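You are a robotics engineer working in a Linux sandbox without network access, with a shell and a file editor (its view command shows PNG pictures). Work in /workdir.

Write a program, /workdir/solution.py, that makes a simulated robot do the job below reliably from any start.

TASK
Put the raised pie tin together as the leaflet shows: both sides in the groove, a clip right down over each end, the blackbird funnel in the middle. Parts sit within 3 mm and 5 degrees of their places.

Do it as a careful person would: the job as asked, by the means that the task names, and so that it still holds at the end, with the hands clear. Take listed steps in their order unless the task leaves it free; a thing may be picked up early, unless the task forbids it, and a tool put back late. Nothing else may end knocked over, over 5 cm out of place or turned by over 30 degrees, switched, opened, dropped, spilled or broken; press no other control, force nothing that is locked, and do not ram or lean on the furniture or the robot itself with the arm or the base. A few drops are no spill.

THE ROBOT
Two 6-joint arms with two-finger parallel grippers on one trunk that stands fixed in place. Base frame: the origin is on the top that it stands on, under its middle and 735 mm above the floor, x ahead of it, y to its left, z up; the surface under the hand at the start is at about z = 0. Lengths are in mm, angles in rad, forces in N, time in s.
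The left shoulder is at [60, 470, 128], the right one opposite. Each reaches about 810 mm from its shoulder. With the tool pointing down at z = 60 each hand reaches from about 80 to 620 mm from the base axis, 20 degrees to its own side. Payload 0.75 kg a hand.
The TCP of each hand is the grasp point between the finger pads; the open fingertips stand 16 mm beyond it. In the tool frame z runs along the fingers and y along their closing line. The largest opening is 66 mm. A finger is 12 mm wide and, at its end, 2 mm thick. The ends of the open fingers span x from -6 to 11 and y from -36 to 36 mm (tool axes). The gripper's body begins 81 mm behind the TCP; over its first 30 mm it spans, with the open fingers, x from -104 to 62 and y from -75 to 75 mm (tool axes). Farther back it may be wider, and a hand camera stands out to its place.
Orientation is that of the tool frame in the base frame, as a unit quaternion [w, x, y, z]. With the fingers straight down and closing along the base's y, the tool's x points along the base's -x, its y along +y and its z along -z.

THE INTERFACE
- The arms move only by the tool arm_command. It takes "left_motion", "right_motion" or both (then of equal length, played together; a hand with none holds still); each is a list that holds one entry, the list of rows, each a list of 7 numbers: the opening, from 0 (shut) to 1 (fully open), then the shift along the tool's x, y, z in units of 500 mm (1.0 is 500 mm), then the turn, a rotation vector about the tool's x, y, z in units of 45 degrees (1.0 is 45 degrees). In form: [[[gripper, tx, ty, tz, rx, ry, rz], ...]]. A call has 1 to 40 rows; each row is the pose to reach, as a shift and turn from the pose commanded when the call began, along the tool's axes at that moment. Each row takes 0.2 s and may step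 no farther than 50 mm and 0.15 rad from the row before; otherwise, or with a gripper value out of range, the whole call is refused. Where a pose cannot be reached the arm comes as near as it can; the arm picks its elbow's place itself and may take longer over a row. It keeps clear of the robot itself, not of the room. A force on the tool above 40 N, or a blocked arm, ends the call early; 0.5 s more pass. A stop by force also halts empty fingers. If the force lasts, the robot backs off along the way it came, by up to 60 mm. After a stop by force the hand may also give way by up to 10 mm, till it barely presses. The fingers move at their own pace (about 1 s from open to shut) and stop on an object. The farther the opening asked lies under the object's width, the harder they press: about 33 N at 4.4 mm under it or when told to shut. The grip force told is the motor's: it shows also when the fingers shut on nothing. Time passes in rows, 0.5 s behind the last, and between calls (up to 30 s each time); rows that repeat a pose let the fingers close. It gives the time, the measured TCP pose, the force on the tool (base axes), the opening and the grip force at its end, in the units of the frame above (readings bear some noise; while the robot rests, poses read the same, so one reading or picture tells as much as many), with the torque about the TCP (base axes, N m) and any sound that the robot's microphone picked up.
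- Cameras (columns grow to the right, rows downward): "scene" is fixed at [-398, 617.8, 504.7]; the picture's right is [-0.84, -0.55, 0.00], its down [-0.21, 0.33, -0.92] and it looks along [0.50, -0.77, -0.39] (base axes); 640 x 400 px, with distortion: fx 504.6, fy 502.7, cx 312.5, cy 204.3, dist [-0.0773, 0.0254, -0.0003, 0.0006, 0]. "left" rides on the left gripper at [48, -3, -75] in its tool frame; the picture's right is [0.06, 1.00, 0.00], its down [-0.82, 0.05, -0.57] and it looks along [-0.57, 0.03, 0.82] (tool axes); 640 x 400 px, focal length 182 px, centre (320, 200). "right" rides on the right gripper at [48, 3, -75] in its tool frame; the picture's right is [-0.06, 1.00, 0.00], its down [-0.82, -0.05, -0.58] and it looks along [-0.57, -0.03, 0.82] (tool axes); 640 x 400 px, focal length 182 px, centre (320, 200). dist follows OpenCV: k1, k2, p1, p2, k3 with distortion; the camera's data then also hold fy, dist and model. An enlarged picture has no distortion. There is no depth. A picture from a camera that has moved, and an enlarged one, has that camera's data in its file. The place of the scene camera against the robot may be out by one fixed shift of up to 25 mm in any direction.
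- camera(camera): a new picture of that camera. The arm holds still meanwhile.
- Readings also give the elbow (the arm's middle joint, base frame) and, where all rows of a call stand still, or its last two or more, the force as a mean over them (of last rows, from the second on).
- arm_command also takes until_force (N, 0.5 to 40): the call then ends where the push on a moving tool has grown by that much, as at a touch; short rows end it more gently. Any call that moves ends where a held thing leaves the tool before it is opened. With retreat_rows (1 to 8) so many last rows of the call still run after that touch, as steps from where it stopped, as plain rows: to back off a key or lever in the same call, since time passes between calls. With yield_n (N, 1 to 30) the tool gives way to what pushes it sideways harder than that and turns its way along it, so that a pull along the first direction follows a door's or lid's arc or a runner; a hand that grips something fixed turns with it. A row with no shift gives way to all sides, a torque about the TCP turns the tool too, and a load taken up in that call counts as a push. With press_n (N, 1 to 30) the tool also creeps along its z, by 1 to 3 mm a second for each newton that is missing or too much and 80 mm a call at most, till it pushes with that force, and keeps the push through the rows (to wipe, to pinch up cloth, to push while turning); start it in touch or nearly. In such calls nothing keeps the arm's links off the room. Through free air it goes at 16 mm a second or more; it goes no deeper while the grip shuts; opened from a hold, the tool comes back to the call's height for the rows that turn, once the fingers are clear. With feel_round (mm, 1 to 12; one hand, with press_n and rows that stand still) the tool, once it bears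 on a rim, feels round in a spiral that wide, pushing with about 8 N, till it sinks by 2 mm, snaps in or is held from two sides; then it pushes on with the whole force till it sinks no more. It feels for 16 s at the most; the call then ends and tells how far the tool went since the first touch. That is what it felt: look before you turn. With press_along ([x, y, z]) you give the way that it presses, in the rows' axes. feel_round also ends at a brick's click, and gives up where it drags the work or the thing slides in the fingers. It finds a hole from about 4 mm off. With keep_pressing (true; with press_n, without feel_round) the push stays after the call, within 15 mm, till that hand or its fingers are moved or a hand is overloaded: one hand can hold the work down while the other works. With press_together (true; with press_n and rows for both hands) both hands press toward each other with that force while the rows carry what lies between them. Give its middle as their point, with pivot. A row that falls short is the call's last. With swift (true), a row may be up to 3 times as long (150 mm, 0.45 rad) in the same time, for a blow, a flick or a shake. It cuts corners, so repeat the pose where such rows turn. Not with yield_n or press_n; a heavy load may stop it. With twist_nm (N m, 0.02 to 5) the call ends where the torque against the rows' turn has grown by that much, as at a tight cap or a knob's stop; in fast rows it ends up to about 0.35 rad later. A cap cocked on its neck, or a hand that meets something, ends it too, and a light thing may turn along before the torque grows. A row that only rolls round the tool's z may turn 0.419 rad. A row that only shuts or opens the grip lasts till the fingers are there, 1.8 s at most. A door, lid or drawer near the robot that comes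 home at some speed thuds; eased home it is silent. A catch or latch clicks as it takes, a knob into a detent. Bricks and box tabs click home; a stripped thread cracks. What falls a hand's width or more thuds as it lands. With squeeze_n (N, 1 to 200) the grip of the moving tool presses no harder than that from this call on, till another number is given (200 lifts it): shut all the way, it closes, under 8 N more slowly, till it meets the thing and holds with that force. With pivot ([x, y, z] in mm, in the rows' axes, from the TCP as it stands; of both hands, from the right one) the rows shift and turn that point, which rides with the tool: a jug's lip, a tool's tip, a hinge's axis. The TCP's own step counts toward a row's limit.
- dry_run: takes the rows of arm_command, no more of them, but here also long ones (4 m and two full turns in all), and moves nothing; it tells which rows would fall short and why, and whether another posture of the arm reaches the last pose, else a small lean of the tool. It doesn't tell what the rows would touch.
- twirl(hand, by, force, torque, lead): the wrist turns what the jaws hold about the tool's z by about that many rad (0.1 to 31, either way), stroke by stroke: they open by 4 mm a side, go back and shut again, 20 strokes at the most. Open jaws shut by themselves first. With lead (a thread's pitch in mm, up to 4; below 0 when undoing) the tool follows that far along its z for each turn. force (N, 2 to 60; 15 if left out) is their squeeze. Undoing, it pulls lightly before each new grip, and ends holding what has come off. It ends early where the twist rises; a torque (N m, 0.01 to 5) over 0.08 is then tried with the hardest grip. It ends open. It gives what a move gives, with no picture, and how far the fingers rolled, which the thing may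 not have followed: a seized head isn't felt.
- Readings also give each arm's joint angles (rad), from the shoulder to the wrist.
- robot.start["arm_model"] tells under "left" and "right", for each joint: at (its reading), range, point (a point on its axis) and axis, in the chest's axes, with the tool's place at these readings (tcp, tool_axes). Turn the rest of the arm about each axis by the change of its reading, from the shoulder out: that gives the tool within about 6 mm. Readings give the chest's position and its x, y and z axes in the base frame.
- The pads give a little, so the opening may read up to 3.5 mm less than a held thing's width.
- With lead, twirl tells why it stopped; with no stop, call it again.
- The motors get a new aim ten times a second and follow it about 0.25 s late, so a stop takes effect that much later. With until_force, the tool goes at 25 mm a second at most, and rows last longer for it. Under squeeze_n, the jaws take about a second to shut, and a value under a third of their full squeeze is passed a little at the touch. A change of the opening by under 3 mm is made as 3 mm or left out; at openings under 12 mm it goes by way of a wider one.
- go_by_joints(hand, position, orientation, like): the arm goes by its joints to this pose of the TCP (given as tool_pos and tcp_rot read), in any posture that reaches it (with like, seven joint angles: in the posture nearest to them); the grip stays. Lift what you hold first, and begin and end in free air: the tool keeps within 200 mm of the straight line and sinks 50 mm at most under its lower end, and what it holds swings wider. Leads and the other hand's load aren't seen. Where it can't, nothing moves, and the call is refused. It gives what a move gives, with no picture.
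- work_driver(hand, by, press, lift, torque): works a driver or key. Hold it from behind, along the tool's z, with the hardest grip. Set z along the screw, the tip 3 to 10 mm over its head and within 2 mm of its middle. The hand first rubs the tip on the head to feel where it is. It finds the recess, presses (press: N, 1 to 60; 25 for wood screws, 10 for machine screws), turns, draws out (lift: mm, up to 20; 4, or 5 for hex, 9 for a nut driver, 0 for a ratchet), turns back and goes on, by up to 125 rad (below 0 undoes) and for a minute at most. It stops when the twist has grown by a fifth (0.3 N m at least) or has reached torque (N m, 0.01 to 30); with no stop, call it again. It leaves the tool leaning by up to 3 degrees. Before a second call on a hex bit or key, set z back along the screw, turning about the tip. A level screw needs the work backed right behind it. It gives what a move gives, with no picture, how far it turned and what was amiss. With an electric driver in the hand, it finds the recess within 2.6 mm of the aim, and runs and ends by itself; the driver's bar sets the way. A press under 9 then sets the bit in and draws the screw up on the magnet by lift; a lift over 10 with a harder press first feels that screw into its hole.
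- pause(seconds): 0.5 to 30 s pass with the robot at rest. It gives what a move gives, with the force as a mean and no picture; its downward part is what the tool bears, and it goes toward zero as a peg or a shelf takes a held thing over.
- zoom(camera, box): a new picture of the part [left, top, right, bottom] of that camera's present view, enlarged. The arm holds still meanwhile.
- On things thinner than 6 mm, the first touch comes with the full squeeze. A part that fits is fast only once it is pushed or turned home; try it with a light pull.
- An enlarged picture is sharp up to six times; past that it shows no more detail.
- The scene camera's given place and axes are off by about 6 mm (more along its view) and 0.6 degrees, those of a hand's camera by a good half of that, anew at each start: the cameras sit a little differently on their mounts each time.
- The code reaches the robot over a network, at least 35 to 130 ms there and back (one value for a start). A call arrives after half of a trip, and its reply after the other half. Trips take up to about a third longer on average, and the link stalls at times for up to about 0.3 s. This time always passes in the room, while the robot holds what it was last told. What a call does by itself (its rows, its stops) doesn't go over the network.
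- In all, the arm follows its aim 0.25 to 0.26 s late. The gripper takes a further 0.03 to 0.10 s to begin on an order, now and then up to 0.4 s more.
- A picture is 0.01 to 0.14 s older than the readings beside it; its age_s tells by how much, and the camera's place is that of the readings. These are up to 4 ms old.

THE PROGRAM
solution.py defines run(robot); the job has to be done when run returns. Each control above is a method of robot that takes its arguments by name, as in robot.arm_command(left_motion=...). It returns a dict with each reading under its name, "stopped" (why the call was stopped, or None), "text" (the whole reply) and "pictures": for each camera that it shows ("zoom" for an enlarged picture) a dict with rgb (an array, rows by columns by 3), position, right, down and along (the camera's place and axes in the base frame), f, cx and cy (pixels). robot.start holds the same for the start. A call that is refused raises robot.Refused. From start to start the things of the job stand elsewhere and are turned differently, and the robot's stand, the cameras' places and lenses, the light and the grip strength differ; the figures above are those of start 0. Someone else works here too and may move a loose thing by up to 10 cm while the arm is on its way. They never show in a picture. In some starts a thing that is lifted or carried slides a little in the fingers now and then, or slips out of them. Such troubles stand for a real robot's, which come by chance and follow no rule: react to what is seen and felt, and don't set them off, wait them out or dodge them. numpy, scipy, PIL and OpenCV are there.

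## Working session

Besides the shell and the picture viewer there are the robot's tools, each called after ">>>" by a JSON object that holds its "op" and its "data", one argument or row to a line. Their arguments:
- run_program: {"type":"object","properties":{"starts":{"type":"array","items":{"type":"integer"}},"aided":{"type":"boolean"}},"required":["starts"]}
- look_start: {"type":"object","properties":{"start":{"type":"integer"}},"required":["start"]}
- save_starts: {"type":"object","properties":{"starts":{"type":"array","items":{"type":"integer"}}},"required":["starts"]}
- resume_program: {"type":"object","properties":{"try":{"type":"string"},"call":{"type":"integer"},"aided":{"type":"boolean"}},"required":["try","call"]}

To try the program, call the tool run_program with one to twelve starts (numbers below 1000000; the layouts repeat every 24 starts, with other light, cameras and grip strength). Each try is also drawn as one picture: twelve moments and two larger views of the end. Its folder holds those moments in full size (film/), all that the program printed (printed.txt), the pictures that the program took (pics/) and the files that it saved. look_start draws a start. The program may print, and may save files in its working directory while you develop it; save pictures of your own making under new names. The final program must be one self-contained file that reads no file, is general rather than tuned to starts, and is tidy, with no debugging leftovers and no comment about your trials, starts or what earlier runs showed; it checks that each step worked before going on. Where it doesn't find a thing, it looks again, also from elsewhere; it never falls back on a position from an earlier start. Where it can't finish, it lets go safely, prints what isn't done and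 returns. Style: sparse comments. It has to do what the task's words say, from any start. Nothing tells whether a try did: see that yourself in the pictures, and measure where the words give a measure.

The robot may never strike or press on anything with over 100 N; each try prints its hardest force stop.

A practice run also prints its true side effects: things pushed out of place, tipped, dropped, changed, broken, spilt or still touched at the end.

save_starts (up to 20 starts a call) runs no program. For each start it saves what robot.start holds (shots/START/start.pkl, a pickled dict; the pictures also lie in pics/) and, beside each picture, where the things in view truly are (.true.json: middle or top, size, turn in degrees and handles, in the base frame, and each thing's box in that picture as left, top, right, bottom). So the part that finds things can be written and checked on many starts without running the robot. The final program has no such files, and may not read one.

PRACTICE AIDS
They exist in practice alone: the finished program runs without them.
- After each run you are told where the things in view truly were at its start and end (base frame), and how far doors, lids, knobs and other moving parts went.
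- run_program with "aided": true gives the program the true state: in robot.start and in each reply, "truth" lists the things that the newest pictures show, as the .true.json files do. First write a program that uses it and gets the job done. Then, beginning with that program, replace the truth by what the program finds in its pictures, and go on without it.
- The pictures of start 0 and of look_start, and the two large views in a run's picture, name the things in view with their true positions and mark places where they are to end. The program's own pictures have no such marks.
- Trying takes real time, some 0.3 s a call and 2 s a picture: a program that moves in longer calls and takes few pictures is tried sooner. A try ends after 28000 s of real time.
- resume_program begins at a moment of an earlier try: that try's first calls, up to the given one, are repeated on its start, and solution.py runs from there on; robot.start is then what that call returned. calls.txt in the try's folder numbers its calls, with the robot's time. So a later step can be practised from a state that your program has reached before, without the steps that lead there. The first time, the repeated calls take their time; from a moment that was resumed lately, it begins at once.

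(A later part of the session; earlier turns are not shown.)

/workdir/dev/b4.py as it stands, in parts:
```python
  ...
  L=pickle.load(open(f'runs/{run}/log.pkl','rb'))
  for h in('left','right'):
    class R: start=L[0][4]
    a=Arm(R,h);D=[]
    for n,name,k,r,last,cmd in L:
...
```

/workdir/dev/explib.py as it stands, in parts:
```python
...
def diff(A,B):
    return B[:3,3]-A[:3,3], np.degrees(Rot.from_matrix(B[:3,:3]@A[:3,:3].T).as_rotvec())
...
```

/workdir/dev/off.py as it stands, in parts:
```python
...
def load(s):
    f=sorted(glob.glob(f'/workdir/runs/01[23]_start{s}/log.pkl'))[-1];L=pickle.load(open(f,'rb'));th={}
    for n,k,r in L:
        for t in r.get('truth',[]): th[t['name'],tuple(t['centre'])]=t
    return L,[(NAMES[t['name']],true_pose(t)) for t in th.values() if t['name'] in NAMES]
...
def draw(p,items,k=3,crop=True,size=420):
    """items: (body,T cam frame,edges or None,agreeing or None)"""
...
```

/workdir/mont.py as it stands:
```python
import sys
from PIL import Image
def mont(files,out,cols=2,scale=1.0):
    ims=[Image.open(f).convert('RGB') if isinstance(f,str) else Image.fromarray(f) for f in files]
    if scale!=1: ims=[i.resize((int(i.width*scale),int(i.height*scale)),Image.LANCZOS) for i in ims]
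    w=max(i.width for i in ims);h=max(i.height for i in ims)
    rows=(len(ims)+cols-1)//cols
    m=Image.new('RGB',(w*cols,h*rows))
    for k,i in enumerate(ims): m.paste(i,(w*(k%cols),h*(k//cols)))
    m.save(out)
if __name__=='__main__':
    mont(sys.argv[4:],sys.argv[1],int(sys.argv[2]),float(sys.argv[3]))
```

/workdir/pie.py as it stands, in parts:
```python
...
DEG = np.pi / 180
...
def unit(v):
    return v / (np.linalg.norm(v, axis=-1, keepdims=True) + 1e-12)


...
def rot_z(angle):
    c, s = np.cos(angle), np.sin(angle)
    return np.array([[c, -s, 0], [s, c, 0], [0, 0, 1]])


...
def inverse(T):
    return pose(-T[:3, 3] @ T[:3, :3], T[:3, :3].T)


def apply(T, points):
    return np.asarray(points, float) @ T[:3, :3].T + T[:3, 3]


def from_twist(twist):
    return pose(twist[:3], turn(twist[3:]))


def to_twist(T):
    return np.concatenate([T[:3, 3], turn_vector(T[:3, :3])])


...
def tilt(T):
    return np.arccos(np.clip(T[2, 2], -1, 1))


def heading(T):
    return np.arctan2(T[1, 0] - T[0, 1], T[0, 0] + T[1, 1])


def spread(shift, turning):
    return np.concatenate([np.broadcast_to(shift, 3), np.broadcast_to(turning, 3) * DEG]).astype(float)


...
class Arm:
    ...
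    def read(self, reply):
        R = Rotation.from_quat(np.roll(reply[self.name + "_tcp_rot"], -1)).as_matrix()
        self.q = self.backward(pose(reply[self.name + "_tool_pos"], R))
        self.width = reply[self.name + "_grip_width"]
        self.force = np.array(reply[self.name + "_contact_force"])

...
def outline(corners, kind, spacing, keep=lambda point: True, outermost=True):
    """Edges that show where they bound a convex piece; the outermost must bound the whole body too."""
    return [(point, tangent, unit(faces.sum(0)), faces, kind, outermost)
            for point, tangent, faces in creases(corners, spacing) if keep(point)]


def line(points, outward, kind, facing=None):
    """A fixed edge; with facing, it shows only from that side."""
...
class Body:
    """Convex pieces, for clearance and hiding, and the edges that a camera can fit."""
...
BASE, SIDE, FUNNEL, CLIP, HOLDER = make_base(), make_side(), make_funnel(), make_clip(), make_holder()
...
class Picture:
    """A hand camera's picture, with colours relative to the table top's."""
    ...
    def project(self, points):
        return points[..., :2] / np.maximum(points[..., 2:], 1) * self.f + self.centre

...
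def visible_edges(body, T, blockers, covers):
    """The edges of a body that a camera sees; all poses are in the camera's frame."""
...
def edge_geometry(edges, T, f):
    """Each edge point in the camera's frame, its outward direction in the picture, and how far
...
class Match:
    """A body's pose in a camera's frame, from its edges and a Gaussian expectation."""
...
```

View /tmp/m.png

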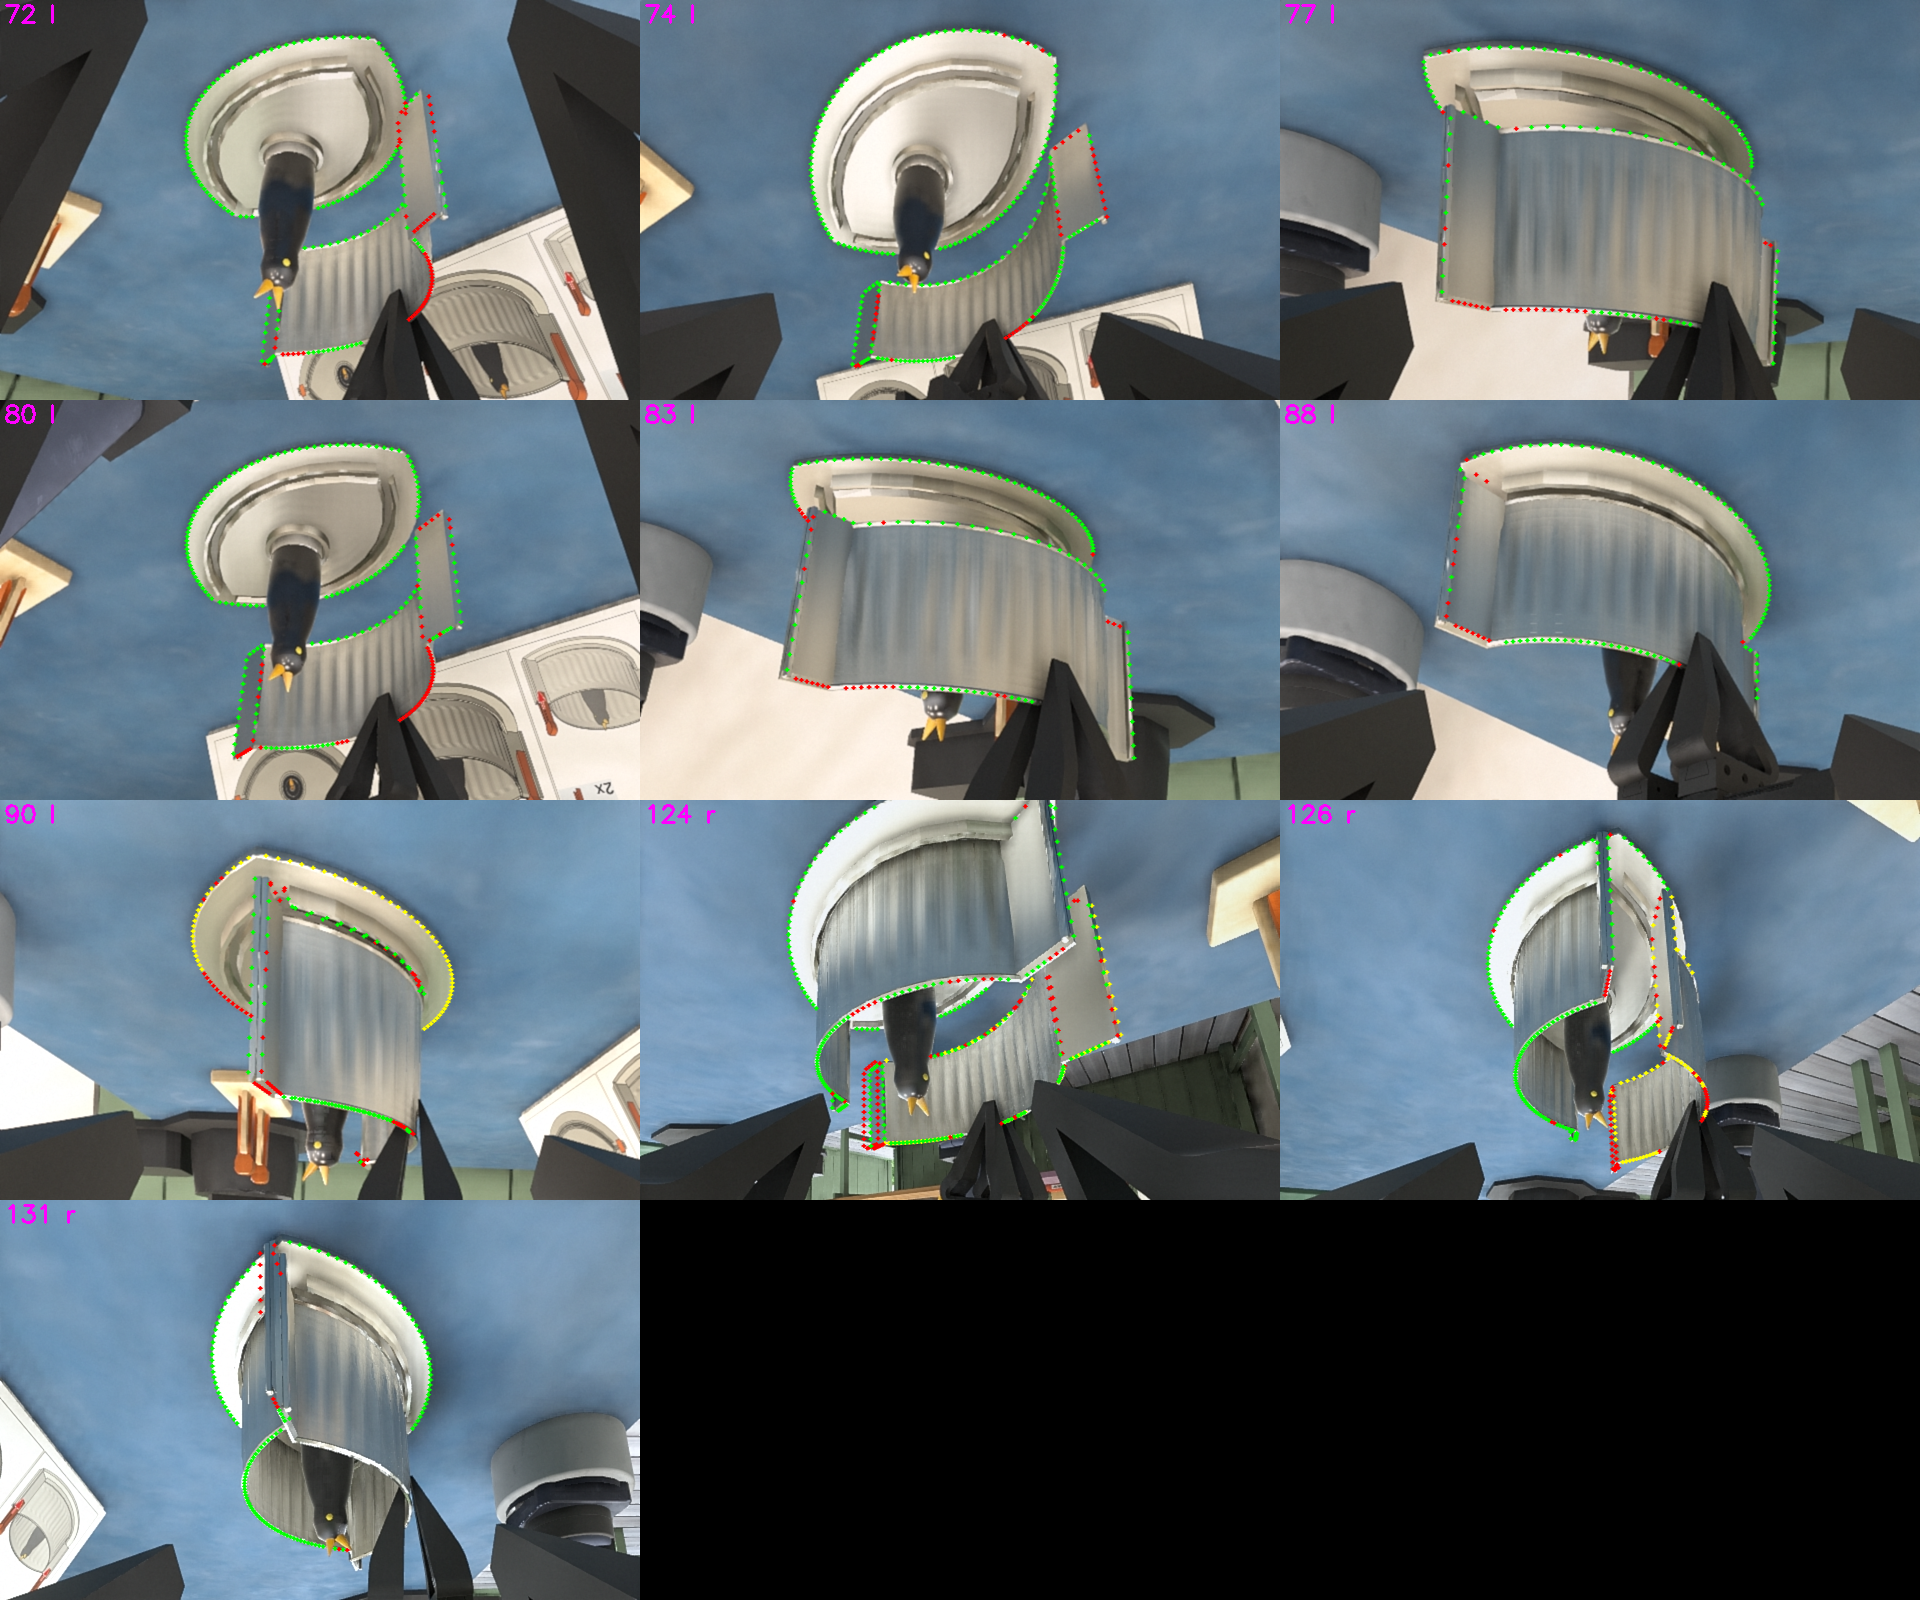

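```bash
cd /workdir/dev && cat sf.py rm.py off.py | cut -c1-220
```

```text
"""sf.py RUN [first last] [name]: montage of the fits of a run -> /tmp/m.png"""
from off import *
d=sorted(glob.glob('/workdir/runs/'+sys.argv[1]+'*'))[-1];L=pickle.load(open(d+'/log.pkl','rb'));F=pickle.load(open(d+'/fits.pkl','rb'))
calls=[int(a) for a in sys.argv[2].split(',')] if ',' in sys.argv[2] else range(*[int(a)+k for k,a in enumerate(sys.argv[2].split('-'))])
sc=float(sys.argv[3]) if len(sys.argv)>3 else .75
ims=[]
for n in calls:
    if n>=len(L) or L[n][0] not in('camera','zoom'): continue
    p=list(L[n][2]['pictures'].values())[0];im=p['rgb'].copy();last={}
    for f in F:
        if f[0]==n: last[f[1],tuple((f[2][:3,3]/40).round())]=f
    for _,name,T,pts,ok,good,su,*_ in last.values():
        P=apply(T,pts);u=P[:,:2]/P[:,2:]*p['f']+[p['cx']-.5,p['cy']-.5]
        for x,o in zip(u,ok): cv2.circle(im,tuple((x*16).astype(int)),26,((0,255,0) if good else (255,255,0)) if o else (255,0,0),-1,cv2.LINE_AA,4)
    cv2.putText(im,f"{n} {L[n][1]['camera'][0]}",(4,22),0,.8,(255,0,255),2);ims.append(im)
mont(ims,'/tmp/m.png',min(len(ims),int(1920/640/sc)),sc)
"""rm.py RUN names calls [scale]: re-matches logged first expectations with the current models"""
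from off import *
import pie
def cases(run,names,calls=None):
    for d in sorted(glob.glob('/workdir/runs/'+run+'*')):
        L=pickle.load(open(d+'/log.pkl','rb'));F=pickle.load(open(d+'/fits.pkl','rb'));done=set()
        for f in F:
            n,(bn,T,C,bl,tint)=f[0],f[7];key=(n,bn,tuple((T[:3,3]/20).round()))
            if bn not in names or key in done or (calls and n not in calls): continue
            done.add(key);data=list(L[n][2]['pictures'].values())[0];p=Picture.__new__(Picture)
            p.f=data['f'];p.rgb=data['rgb'];p.size=np.array([640,400]);p.centre=np.array([data['cx'],data['cy']])-.5;p.colours=(p.rgb/tint).astype(np.float32)
            yield d,n,p,eval(bn,vars(pie)),T,C+np.diag(spread(.3,.1)**2),[(eval(b,vars(pie)),B) for b,B in bl]
if __name__=='__main__':
    calls=None if sys.argv[3]=='all' else [int(a) for a in sys.argv[3].split(',')];ims=[];rng=np.random.default_rng(0)
    for d,n,p,b,T,C,bl in cases(sys.argv[1],sys.argv[2].split(','),calls):
        m=Match(p,b,T,C,bl,rng)
        if not m.in_view: continue
        size=int(sys.argv[4]) if len(sys.argv)>4 else 380
        im=draw(p,[(b,m.T,m.edges,m.agreeing)],size=size);cv2.putText(im,f'{n} {m.count}/{len(m.edges)} s{m.surprise:.1f}',(4,18),0,.6,(255,0,255),2);ims.append(im)
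    mont(ims[:60],'/tmp/m.png',min(len(ims),1920//size))
import sys; sys.path[:0]=['/workdir','/workdir/dev']
import os; os.environ['OPENBLAS_NUM_THREADS']='1'
from pie import *
import pickle,glob,time
from mont import mont
np.set_printoptions(precision=2,suppress=True,linewidth=170)
NAMES={'pie tin base':BASE,'fluted tin side':SIDE,'blackbird pie funnel':FUNNEL,'copper clip':CLIP,'clip holder':HOLDER,'leaflet':LEAFLET}
def true_pose(t):
    b=NAMES[t['name']];T=pose(t['centre'],rot_z(t['yaw']*DEG))
    return T@pose([0,-24.5 if b is SIDE else 0,-t['size'][2]/2])
def load(s):
    f=sorted(glob.glob(f'/workdir/runs/01[23]_start{s}/log.pkl'))[-1];L=pickle.load(open(f,'rb'));th={}
    for n,k,r in L:
        for t in r.get('truth',[]): th[t['name'],tuple(t['centre'])]=t
    return L,[(NAMES[t['name']],true_pose(t)) for t in th.values() if t['name'] in NAMES]
def survey(L,graph):
    class R: start=L[0][2]
    H={n:Hand(R,n,graph) for n in('left','right')};P=[]
    for n,k,r in L[1:]:
        if n=='camera':
            h=k['camera'];P.append(Picture(H[h],H['left' if h=='right' else 'right'],r['pictures'][h]));P[-1].rgb=r['pictures'][h]['rgb']
        else:
            for h in H.values(): h.read(r)
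    return H,P
def draw(p,items,k=3,crop=True,size=420):
    """items: (body,T cam frame,edges or None,agreeing or None)"""
    pts=[];cols=[]
    for b,T,e,ok in items:
        if e is None: e=visible_edges(b,T,[],p.covers)
        u=p.project(apply(T,e['point']));pts+=list(u);cols+=[(0,255,0) if ok is not None and ok[i] else (255,0,0) for i in range(len(u))]
    pts=np.array(pts).reshape(-1,2);rgb=p.rgb if hasattr(p,'rgb') else np.clip(p.colours*p.hand.tint,0,255).astype(np.uint8)
    if crop and len(pts): c=(pts.min(0)+pts.max(0))/2;k=size/(np.ptp(pts,axis=0).max()*1.2+10);o=size/2-k*c;sz=(size,size)
    else: o=np.zeros(2);sz=(int(640*k),int(400*k))
    im=cv2.warpAffine(rgb,np.array([[k,0,o[0]],[0,k,o[1]]],float),sz,flags=cv2.INTER_CUBIC)
    for u,c in zip(pts,cols): cv2.circle(im,tuple(((u*k+o)*16).astype(int)),20,c,-1,cv2.LINE_AA,4)
    return im
```

```bash
cd /workdir/dev && cat > d22.py <<'E'
"""groups of helper views of a held side while its hand is still, with the camera in the base's frame"""
from off import *
import pie
G=[]
for d in sorted(glob.glob('/workdir/runs/01[789]_*')):
    L=pickle.load(open(d+'/log.pkl','rb'));F=pickle.load(open(d+'/fits.pkl','rb'));st={};groups={}
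    for n,(f,k,r) in enumerate(L):
        if 'left_tool_pos' in r: st=r
        if f not in('zoom','camera') or n<17: continue
        o='left' if k['camera']=='right' else 'right'
        if not .5<st[o+'_grip_width']<6: continue
        fs=[x for x in F if x[0]==n];b=[x for x in fs if x[1]=='base' and x[5] and len(x[3])>30]
        if not b: continue
        B=b[-1][2];ss=[x for x in fs if x[1]=='side' and (inverse(B)@x[7][1])[2,3]>8]
        if not ss: continue
        data=list(r['pictures'].values())[0];tr=r['truth'];tb=[e for e in tr if 'base' in e['name']]
        ts=max([e for e in tr if 'side' in e['name']],key=lambda e:e['centre'][2])
        if not tb: continue
        groups.setdefault(tuple(st[o+'_tool_pos']),[]).append(dict(run=d[14:],n=n,rgb=data['rgb'],f=data['f'],c=np.array([data['cx'],data['cy']])-.5,tint=ss[0][7][4],B=B,prior=ss[0][7][1],C=ss[0][7][2],fit=ss[-1][2],bl=ss[0][7][3],tb=tb[0],ts=ts))
    G+=list(groups.values())
pickle.dump(G,open('held.pkl','wb'));print(len(G),[len(g) for g in G])
E
python d22.py; cat > d23.py <<'E'
from off import *
import pie
G=pickle.load(open('held.pkl','rb'));rng=np.random.default_rng(0)
def pic(v):
    p=Picture.__new__(Picture);p.f=v['f'];p.rgb=v['rgb'];p.size=np.array([640,400]);p.centre=v['c'];p.colours=(p.rgb/v['tint']).astype(np.float32);return p
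def blk(v): return [(eval(b,vars(pie)),B) for b,B in v['bl']]
def true(v,S):
    a=rot_z(v['tb']['yaw']*DEG);c=a.T@(np.array(v['ts']['centre'])-[*v['tb']['centre'][:2],0]);y=v['ts']['yaw']-v['tb']['yaw']
    m=apply(S,(0,24.5,37.5))
    if np.linalg.norm(c*[-1,-1,1]-m)<np.linalg.norm(c-m): c=c*[-1,-1,1]
    return np.r_[(m-c)@S[:3,:3],(heading(S)/DEG-y+90)%180-90,tilt(S)/DEG-v['ts']['tilt']]
def joint(g,S,sig=(2.5,1.5,1,.6)):
    for s in sig:
        A=[np.diag(1/spread(5,3))];b=[np.zeros(6)];ms=[]
        for v in g:
            m=Match(pic(v),pie.SIDE,v['B']@S,np.diag(spread(s,s*.6)**2),blk(v),rng);ms.append(m)
            if m.in_view: A.append(m.weights);b.append(m.weights@to_twist(inverse(m.T)@v['B']@S)+m.miss)
        S=S@from_twist(-np.linalg.lstsq(np.vstack(A),np.concatenate(b),rcond=None)[0])
    return S,ms
if __name__=='__main__':
    g=[g for g in G if g[0]['run']==sys.argv[1] and g[0]['n']==int(sys.argv[2])][0]
    S,ms=joint(g,inverse(g[-1]['B'])@g[-1]['fit']);print(true(g[0],S))
    ims=[draw(pic(v),[(SIDE,v['B']@S,m.edges,m.agreeing)],size=900) for v,m in zip(g,ms)]
    mont(ims[1:5],'/tmp/m.png',2)
E
python d23.py 019_start13 72
```

```text
Traceback (most recent call last):
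  File "/workdir/dev/d22.py", line 6, in <module>
    L=pickle.load(open(d+'/log.pkl','rb'));F=pickle.load(open(d+'/fits.pkl','rb'));st={};groups={}
                  ~~~~^^^^^^^^^^^^^^^^^^^
FileNotFoundError: [Errno 2] No such file or directory: '/workdir/runs/018_start2/log.pkl'
Traceback (most recent call last):
  File "/workdir/dev/d23.py", line 3, in <module>
    G=pickle.load(open('held.pkl','rb'));rng=np.random.default_rng(0)
                  ~~~~^^^^^^^^^^^^^^^^^
FileNotFoundError: [Errno 2] No such file or directory: 'held.pkl'
```

View /tmp/m.png

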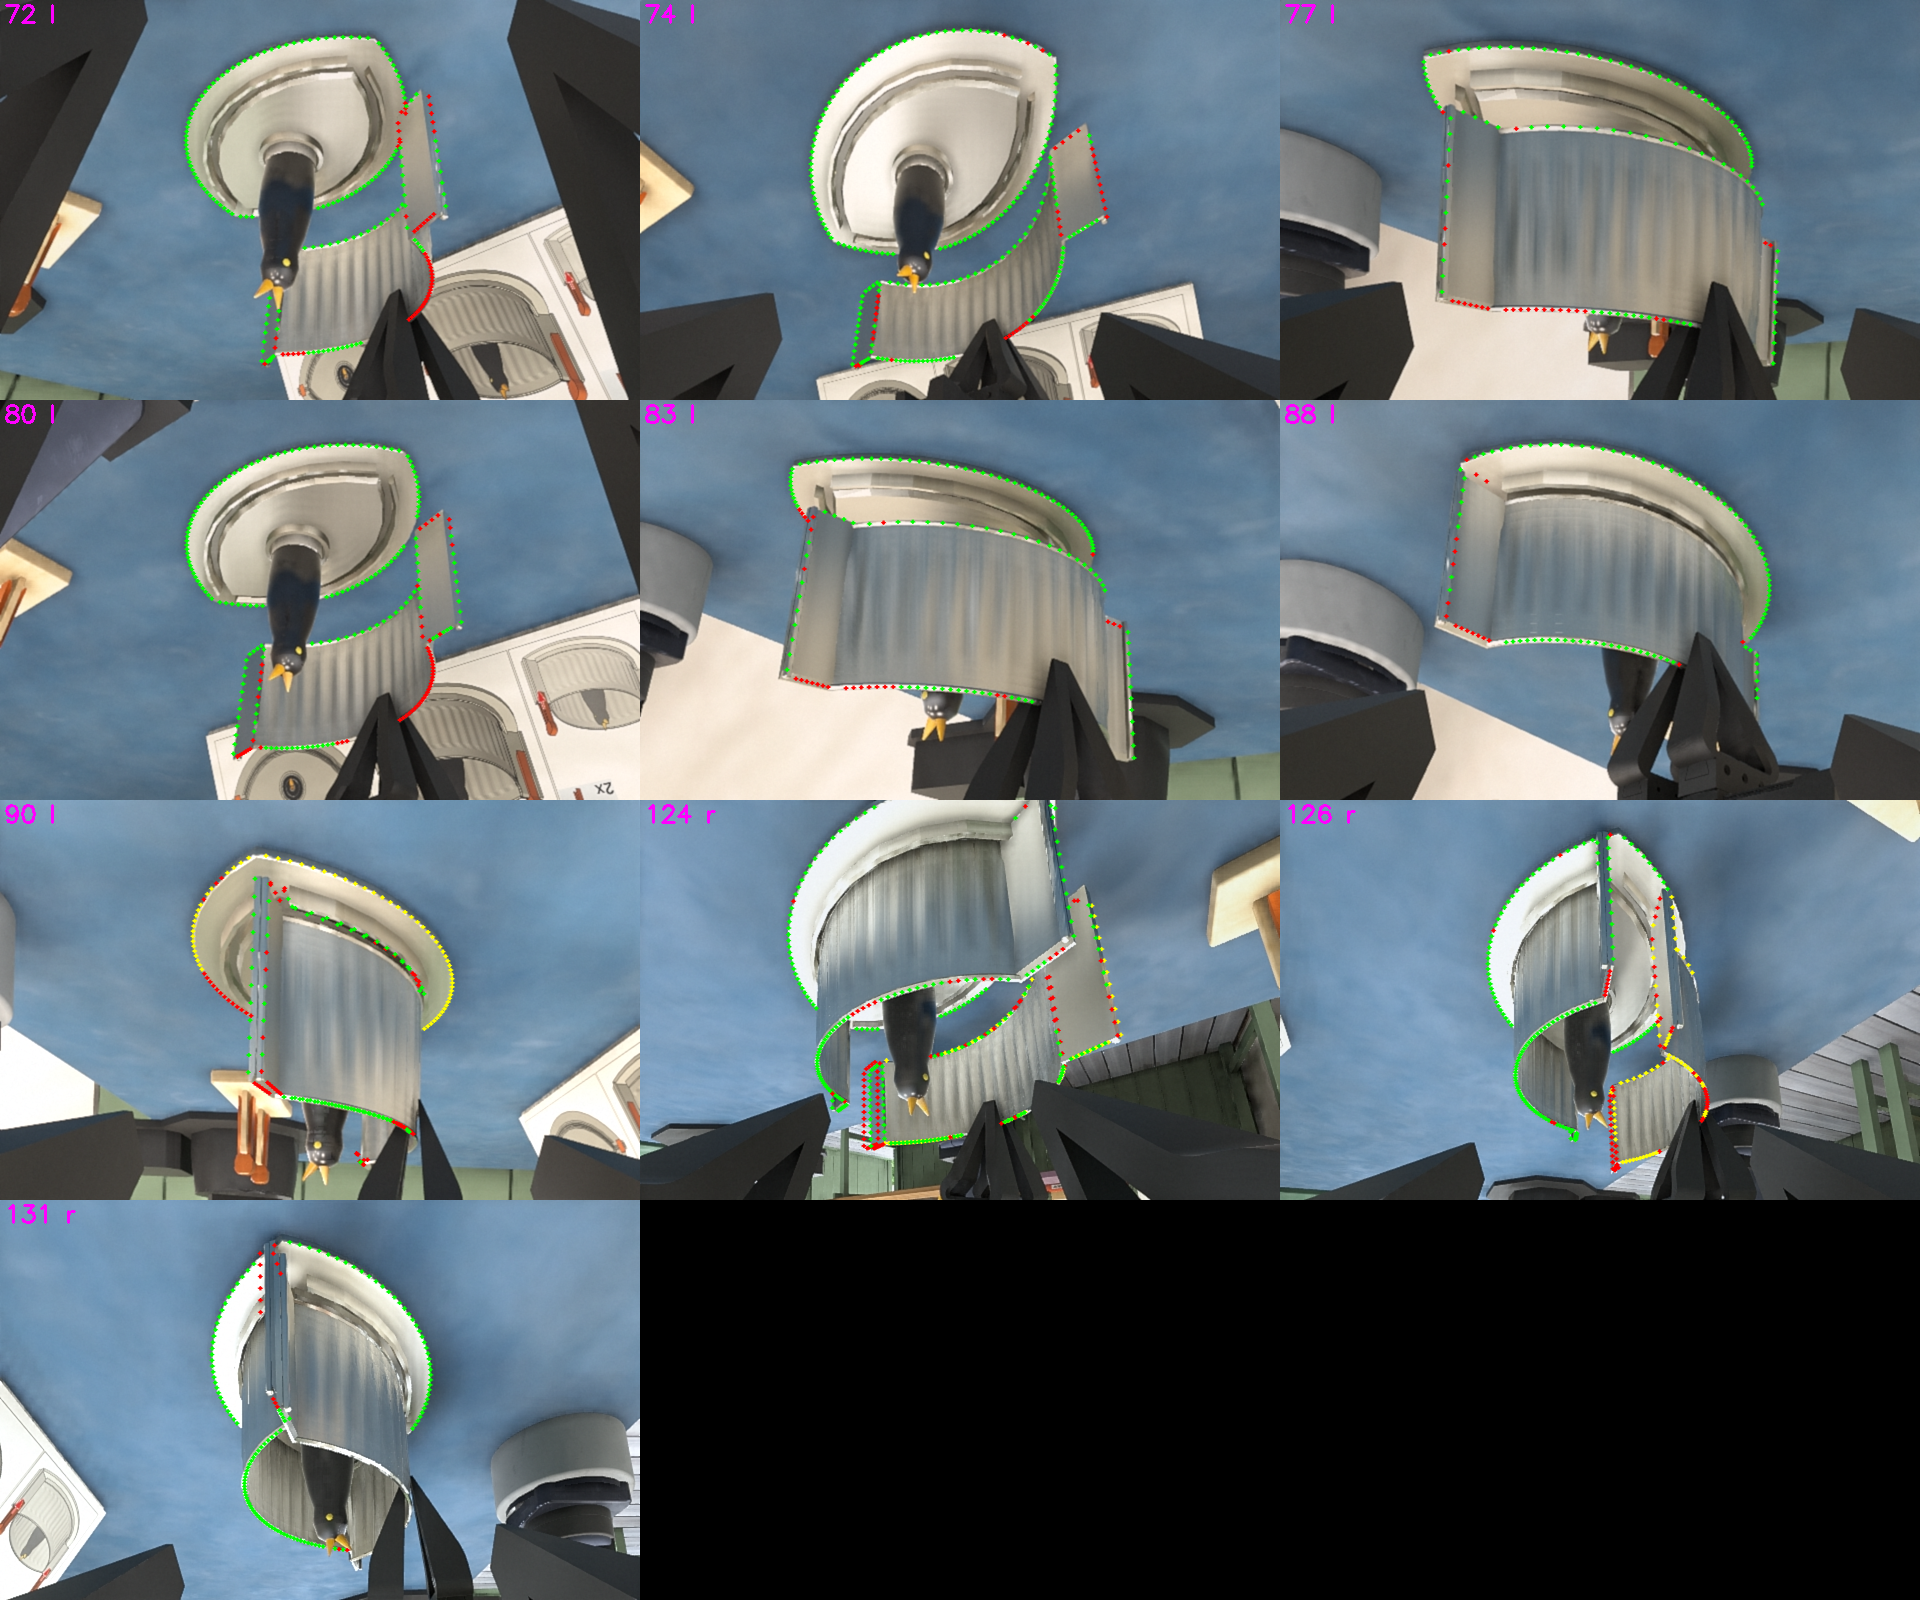

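```bash
cd /workdir/dev && sed -i 's/01\[789\]/01[79]/' d22.py && python d22.py && sed -i 's/size=900/size=700/; s/ims\[1:5\]/ims[2:4]/' d23.py && python d23.py 019_start13 72
```

```text
134 [1, 1, 1, 1, 1, 1, 1, 1, 1, 1, 1, 1, 1, 1, 1, 1, 1, 1, 1, 1, 1, 1, 1, 1, 1, 1, 1, 1, 1, 1, 1, 1, 1, 1, 1, 1, 1, 1, 1, 1, 1, 1, 1, 1, 1, 1, 1, 1, 1, 1, 1, 1, 1, 1, 1, 1, 1, 1, 1, 1, 1, 1, 1, 1, 1, 1, 1, 1, 1, 1, 1, 1, 1, 1, 1, 1, 1, 1, 1, 1, 1, 1, 1, 1, 1, 1, 1, 1, 1, 1, 1, 1, 1, 1, 1, 1, 1, 1, 1, 1, 1, 1, 1, 1, 1, 1, 1, 1, 1, 1, 1, 1, 1, 1, 1, 1, 1, 1, 1, 1, 1, 1, 1, 1, 1, 1, 1, 1, 1, 1, 1, 1, 1, 1]
[ 1.27  1.44 -2.08 -0.24  1.02]Traceback (most recent call last):
  File "/workdir/dev/d23.py", line 24, in <module>
    mont(ims[2:4],'/tmp/m.png',2)
    ~~~~^^^^^^^^^^^^^^^^^^^^^^^^^
  File "/workdir/mont.py", line 6, in mont
    w=max(i.width for i in ims);h=max(i.height for i in ims)
ValueError: max() iterable argument is empty
```

```bash
cd /workdir/dev && python - <<'E'
s=open('d22.py').read()
s=s.replace("st={};groups={}","st={};groups={};mv={}").replace("        if f not in('zoom'","        for h in('left','right'):\n            if h+'_motion' in k: mv[h]=n\n        if f not in('zoom'").replace("tuple(st[o+'_tool_pos'])","mv[o]")
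open('d22.py','w').write(s)
E
python d22.py; python d23.py 019_start13 72
```

```text
72 [2, 1, 2, 1, 4, 1, 2, 1, 2, 2, 3, 3, 3, 1, 2, 1, 3, 1, 3, 1, 2, 1, 4, 2, 2, 2, 2, 3, 2, 3, 2, 1, 2, 1, 2, 1, 3, 1, 5, 1, 2, 1, 2, 1, 3, 1, 2, 1, 2, 1, 2, 1, 3, 1, 3, 1, 4, 1, 2, 1, 2, 1, 1, 1, 2, 2, 2, 1, 2, 1, 2, 1]
[-0.54 -0.8   1.91 -0.22  0.09]
```

View /tmp/m.png

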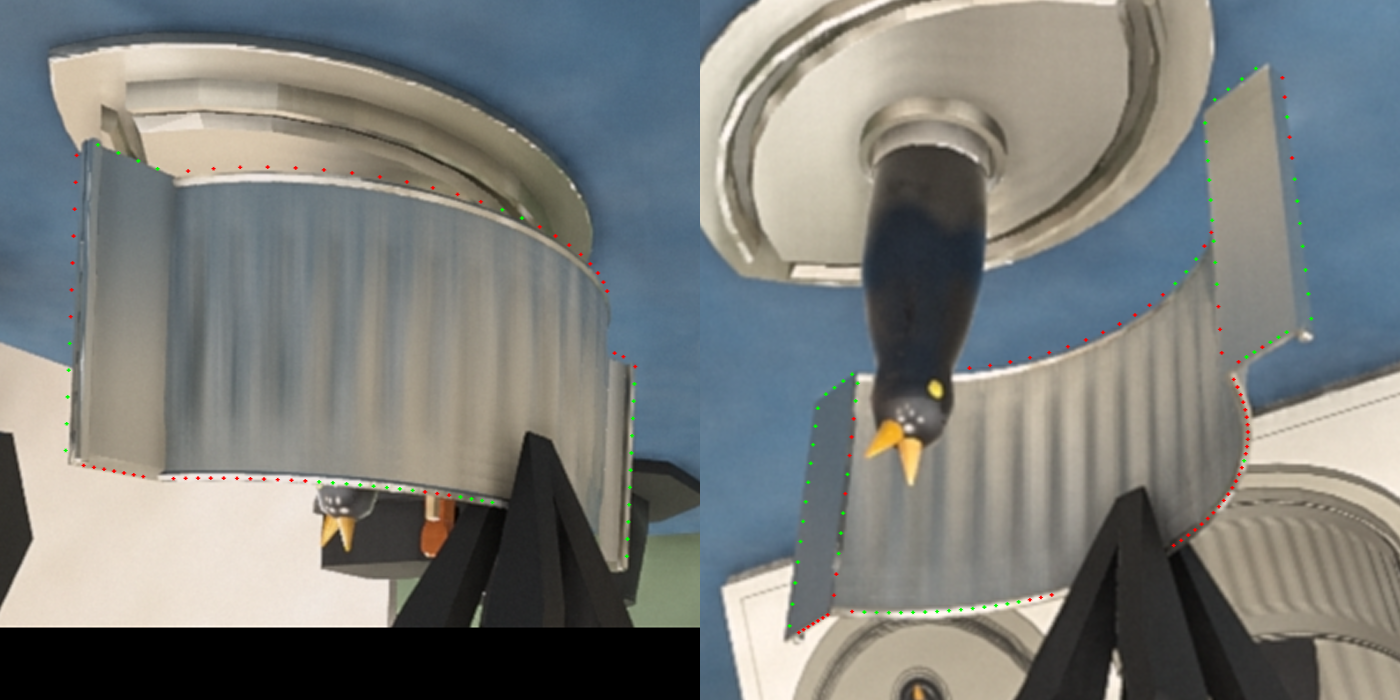

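```bash
cd /workdir/dev && cat > d24.py <<'E'
from d23 import *
def make(footz=0,footr=1.1,kind=STEP,fz=0,rimz=74.8,ftz=74.8):
    inner, outer = (arc(WALL_RADIUS + d, 0, 11, s)[0] for d, s in ((-1.1, 1), (1.1, 0.975)))
    sections = [np.vstack([inner[k:k + 2], outer[k:k + 2]]) for k in range(10)]
    edges = line(arc(WALL_RADIUS, rimz, 56, 0.94)[0], Z, RIDGE)
    heights = np.arange(5, 72, 6)
    for s in (-1, 1):
        sections += [box((79 * s, FLANGE_END * s), (0, 2.4), (0,)), box((99 * s, FLANGE_END * s), (0, 4.8), (0,))]
        edges += outline(np.vstack([sections[-1], sections[-1] + SIDE_HEIGHT * Z]), STEP, 6, lambda p: 3 < p[2] < 72)
        foot, outward = arc(WALL_RADIUS + footr * s, footz, 28, 0.92)
        if kind is not None: edges += line(foot, -Z, kind, facing=s * outward - 0.2 * Z)
        along = s * np.arange(83, 99, 2.5)
        edges += line([(x, 1.0, ftz) for x in along], Z, RIDGE)
        for y, normal in ((0, -Y), (2.4, Y)):
            edges += line([(x, y, fz) for x in along[::2]], -Z, STEP, facing=[normal - 0.2 * Z] * 4)
        edges += line([(s * 79, 0, z) for z in heights], X, STEP, facing=[-Y] * len(heights))
    return Body([np.vstack([p, p + SIDE_HEIGHT * Z]) for p in sections], edges, least_share=0.55)
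def cls(e):
    p=e['point'];fl=np.abs(p[:,0])>79.5;r=np.hypot(p[:,0],p[:,1]+ARC_CENTRE)
    return np.where(p[:,2]<4.5,np.where(fl,2,np.where(r>WALL_RADIUS,0,1)),np.where(p[:,2]>73,np.where(fl,4,3),np.where(fl,5,6)))
if __name__=='__main__':
    pie.SIDE=make(kind=None);full=make();E=[];prof={k:[] for k in range(7)};fits={}
    offs=np.arange(-6,6.01,.25)
    for i,g in enumerate(G):
        if len(g)<2: continue
        S,ms=joint(g,inverse(g[-1]['B'])@g[-1]['fit']);E.append(true(g[0],S));fits[i]=S
        for v in g:
            p=pic(v);T=v['B']@S;e=visible_edges(full,T,blk(v),p.covers)
            if len(e)<14: continue
            pts,nn,J=edge_geometry(e,T,p.f);u=p.project(pts);sc=p.f/pts[:,2]
            sp=(u[:,None]+(offs[None]*sc[:,None])[...,None]*nn[:,None]).astype(np.float32)
            c=cv2.remap(p.colours,sp,None,cv2.INTER_CUBIC)
            for k in range(7): prof[k]+=list(c[cls(e)==k])
    E=np.array(E);print(len(E),np.median(E,0),E.std(0));pickle.dump(fits,open('heldfits.pkl','wb'))
    ims=[]
    for k in range(7):
        P=np.array(prof[k]);g=np.abs(np.diff(P.mean(-1),axis=1)).mean(0)
        print(k,len(P),'peak',offs[g.argmax()]+.125,'bright',offs[P[...,0].mean(0).argmax()])
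        im=cv2.resize(np.clip(P*[75,100,130],0,255).astype(np.uint8),(245,700),interpolation=cv2.INTER_NEAREST);im[::8,122]=(255,0,0);ims.append(im)
    mont(ims,'/tmp/m.png',7)
E
time python d24.py
```

```text
Traceback (most recent call last):
  File "/workdir/dev/d24.py", line 26, in <module>
    S,ms=joint(g,inverse(g[-1]['B'])@g[-1]['fit']);E.append(true(g[0],S));fits[i]=S
         ~~~~~^^^^^^^^^^^^^^^^^^^^^^^^^^^^^^^^^^^^
  File "/workdir/dev/d23.py", line 16, in joint
    m=Match(pic(v),pie.SIDE,v['B']@S,np.diag(spread(s,s*.6)**2),blk(v),rng);ms.append(m)
                                                                ~~~^^^
  File "/workdir/dev/d23.py", line 6, in blk
    def blk(v): return [(eval(b,vars(pie)),B) for b,B in v['bl']]
                         ~~~~^^^^^^^^^^^^^
  File "<string>", line 1, in <module>
NameError: name 'LIMB' is not defined. Did you mean: 'LIMBS'?

real	0m0.704s
user	0m0.561s
sys	0m0.122s
```

View /tmp/m.png

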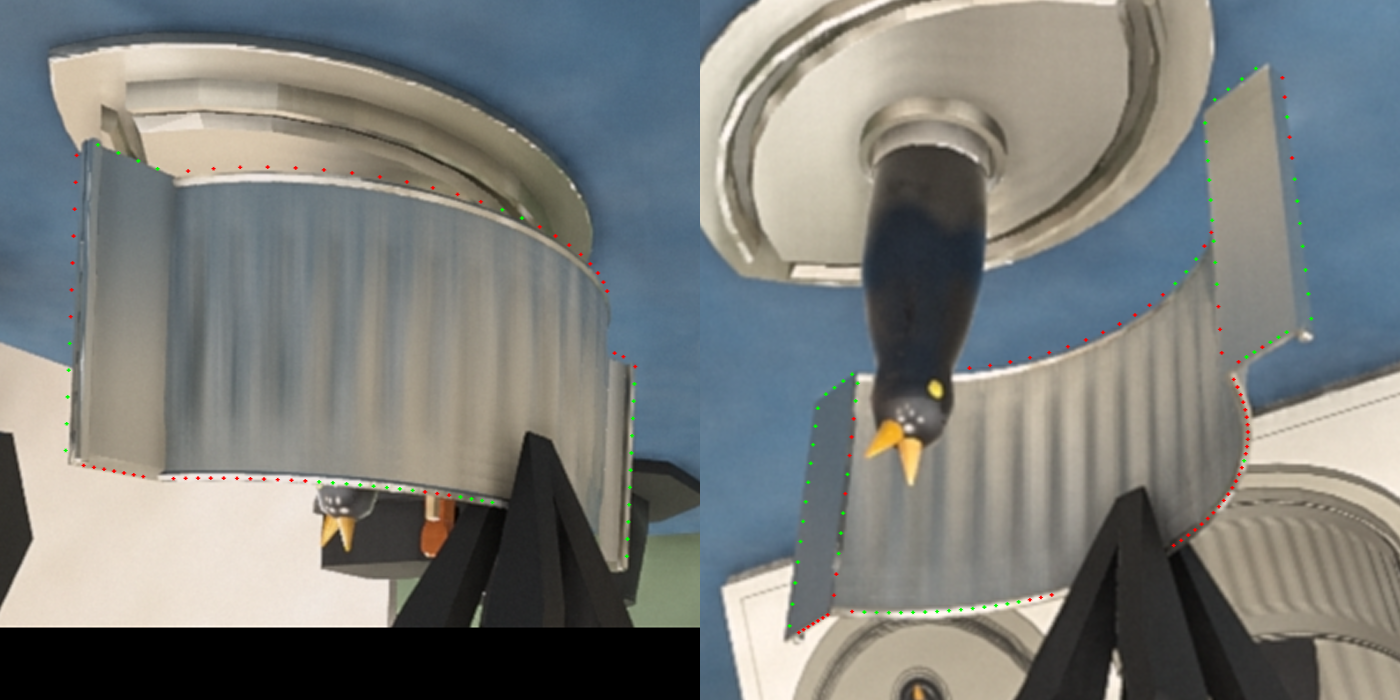

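```bash
cd /workdir/dev && sed -i "s/for b,B in v\['bl'\]\]/for b,B in v['bl'] if b!='LIMB']/" d23.py && time python d24.py
```

```text
42 [-0.01 -0.22 -0.34 -0.08  0.13] [0.76 0.73 0.78 0.52 0.58]
0 336 peak -0.625 bright -1.5
1 1565 peak -1.375 bright -2.25
2 643 peak -0.125 bright -6.0
3 4216 peak 0.875 bright 0.0
4 1291 peak 0.625 bright 0.25
5 1882 peak 0.125 bright -6.0
6 1617 peak -0.125 bright 2.75
real	0m13.834s
user	0m13.415s
sys	0m0.319s
```

View /tmp/m.png

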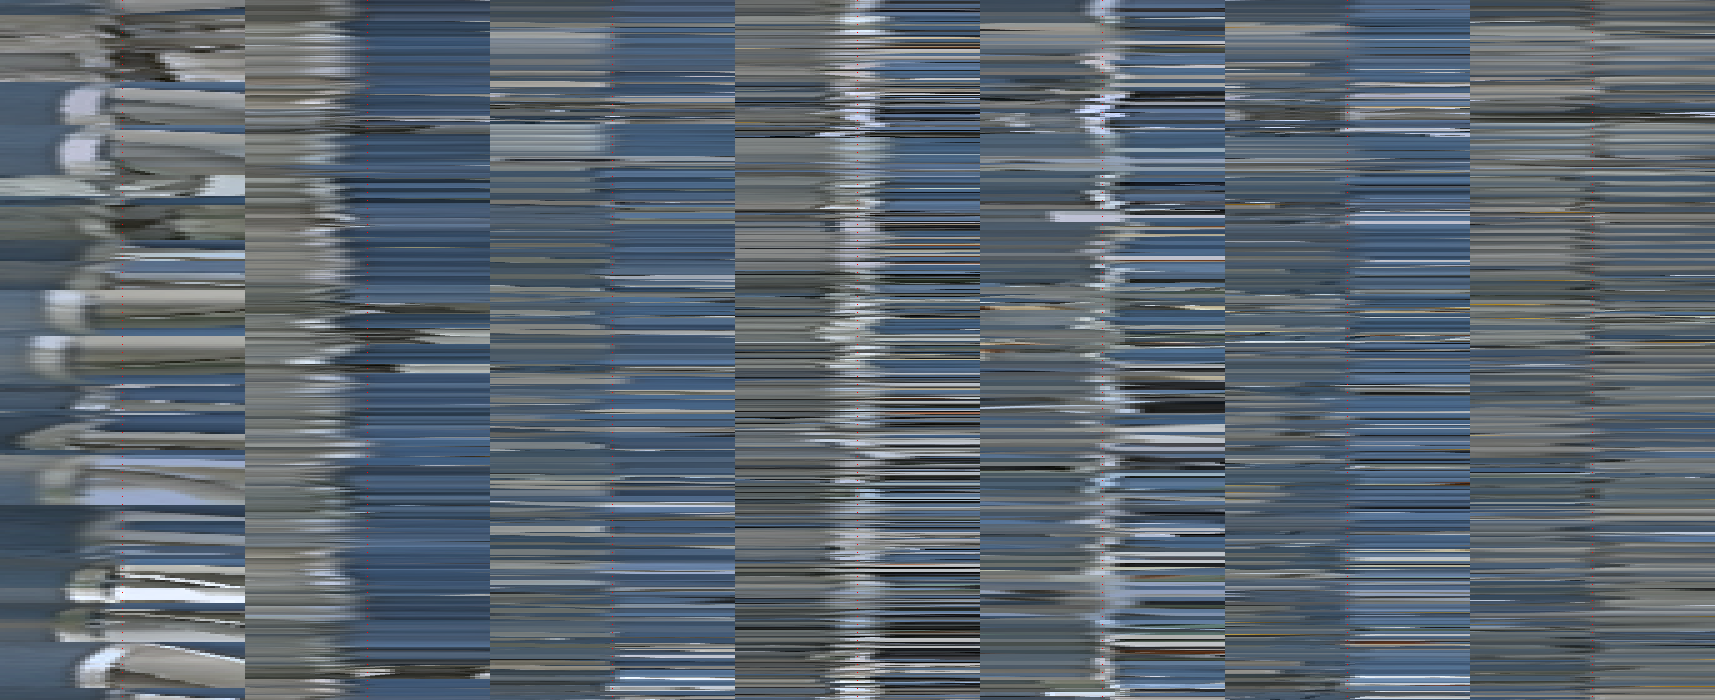

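```bash
cd /workdir/dev && cat > d25.py <<'E'
from d24 import *
fits=pickle.load(open('heldfits.pkl','rb'))
def ev(tag):
    E=[];E1=[];cnt=[];Z=[]
    for i,S0 in fits.items():
        g=G[i];S,ms=joint(g,S0,(1.5,1,.6));E.append(true(g[0],S));cnt+=[m.count for m in ms]
        for v in g:
            m=Match(pic(v),pie.SIDE,v['B']@S@from_twist(rng.normal(size=6)*spread(1.5,1)),np.diag(spread(2,1.5)**2),blk(v),rng)
            if m.good:
                t=to_twist(inverse(v['B']@S)@m.T);c=apply(inverse(v['B']@S)@m.T,(0,24,37))-(0,24,37);d=unit(inverse(v['B']@S)[:3,3]-(0,24,37))
                E1.append([c@d,np.linalg.norm(c-(c@d)*d),np.linalg.norm(t[3:])/DEG]);Z.append(np.linalg.norm(m.weights@to_twist(inverse(m.T)@v['B']@S)+m.miss))
    E=np.array(E);E1=np.array(E1)
    print(tag,'joint',E.mean(0),E.std(0),'n',round(np.mean(cnt),1),'single',len(E1),E1[:,0].mean().round(2),np.sqrt((E1**2).mean(0)),'chi',np.percentile(Z,[50,90]),flush=True)
if __name__=='__main__':
  for a in eval(sys.argv[1]):
    pie.SIDE=make(*a);ev(a)
E
(python d25.py "[(0,1.1),(0,0),(0.7,0),(1.4,0)]" & python d25.py "[(1.4,1.1),(2,0.6),(0.7,0.5),(2.5,0.6,RIDGE)]"; wait)
```

```text
(0, 1.1) joint [-0.03 -0.09 -0.25 -0.06  0.4 ] [0.72 0.82 0.76 0.56 0.66] n 75.2 single 94 -0.47 [1.51 0.84 0.91] chi [2.99 6.97]
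(1.4, 1.1) joint [ 0.04 -0.22 -0.38 -0.06  0.21] [0.73 0.71 0.75 0.54 0.61] n 81.9 single 98 -0.13 [1.24 0.88 0.83] chi [2.3  6.81]
(0, 0) joint [ 0.   -0.16 -0.33 -0.07  0.22] [0.75 0.71 0.75 0.53 0.6 ] n 77.1 single 96 -0.15 [1.45 0.78 0.82] chi [2.52 5.94]
(2, 0.6) joint [ 0.   -0.54 -0.44 -0.06  0.27] [0.84 0.79 0.67 0.55 0.61] n 78.7 single 99 0.34 [1.32 0.69 0.69] chi [2.57 5.61]
(0.7, 0) joint [-0.03 -0.26 -0.39 -0.02  0.15] [0.9  0.71 0.71 0.62 0.51] n 78.5 single 100 0.04 [1.17 0.73 0.66] chi [2.63 6.  ]
(0.7, 0.5) joint [-0.02 -0.21 -0.36 -0.03  0.2 ] [0.78 0.71 0.73 0.59 0.54] n 80.6 single 101 -0.04 [1.27 0.8  0.84] chi [2.36 6.6 ]
(2.5, 0.6, 4) joint [ 0.06 -0.17 -0.37 -0.04  0.17] [0.77 0.65 0.75 0.52 0.59] n 73.3 single 89 0.16 [0.98 0.6  0.53] chi [2.22 4.65]
(1.4, 0) joint [ 0.02 -0.51 -0.43 -0.07  0.24] [0.85 0.82 0.68 0.55 0.6 ] n 76.6 single 97 0.25 [1.5  0.84 0.77] chi [2.63 6.2 ]
```

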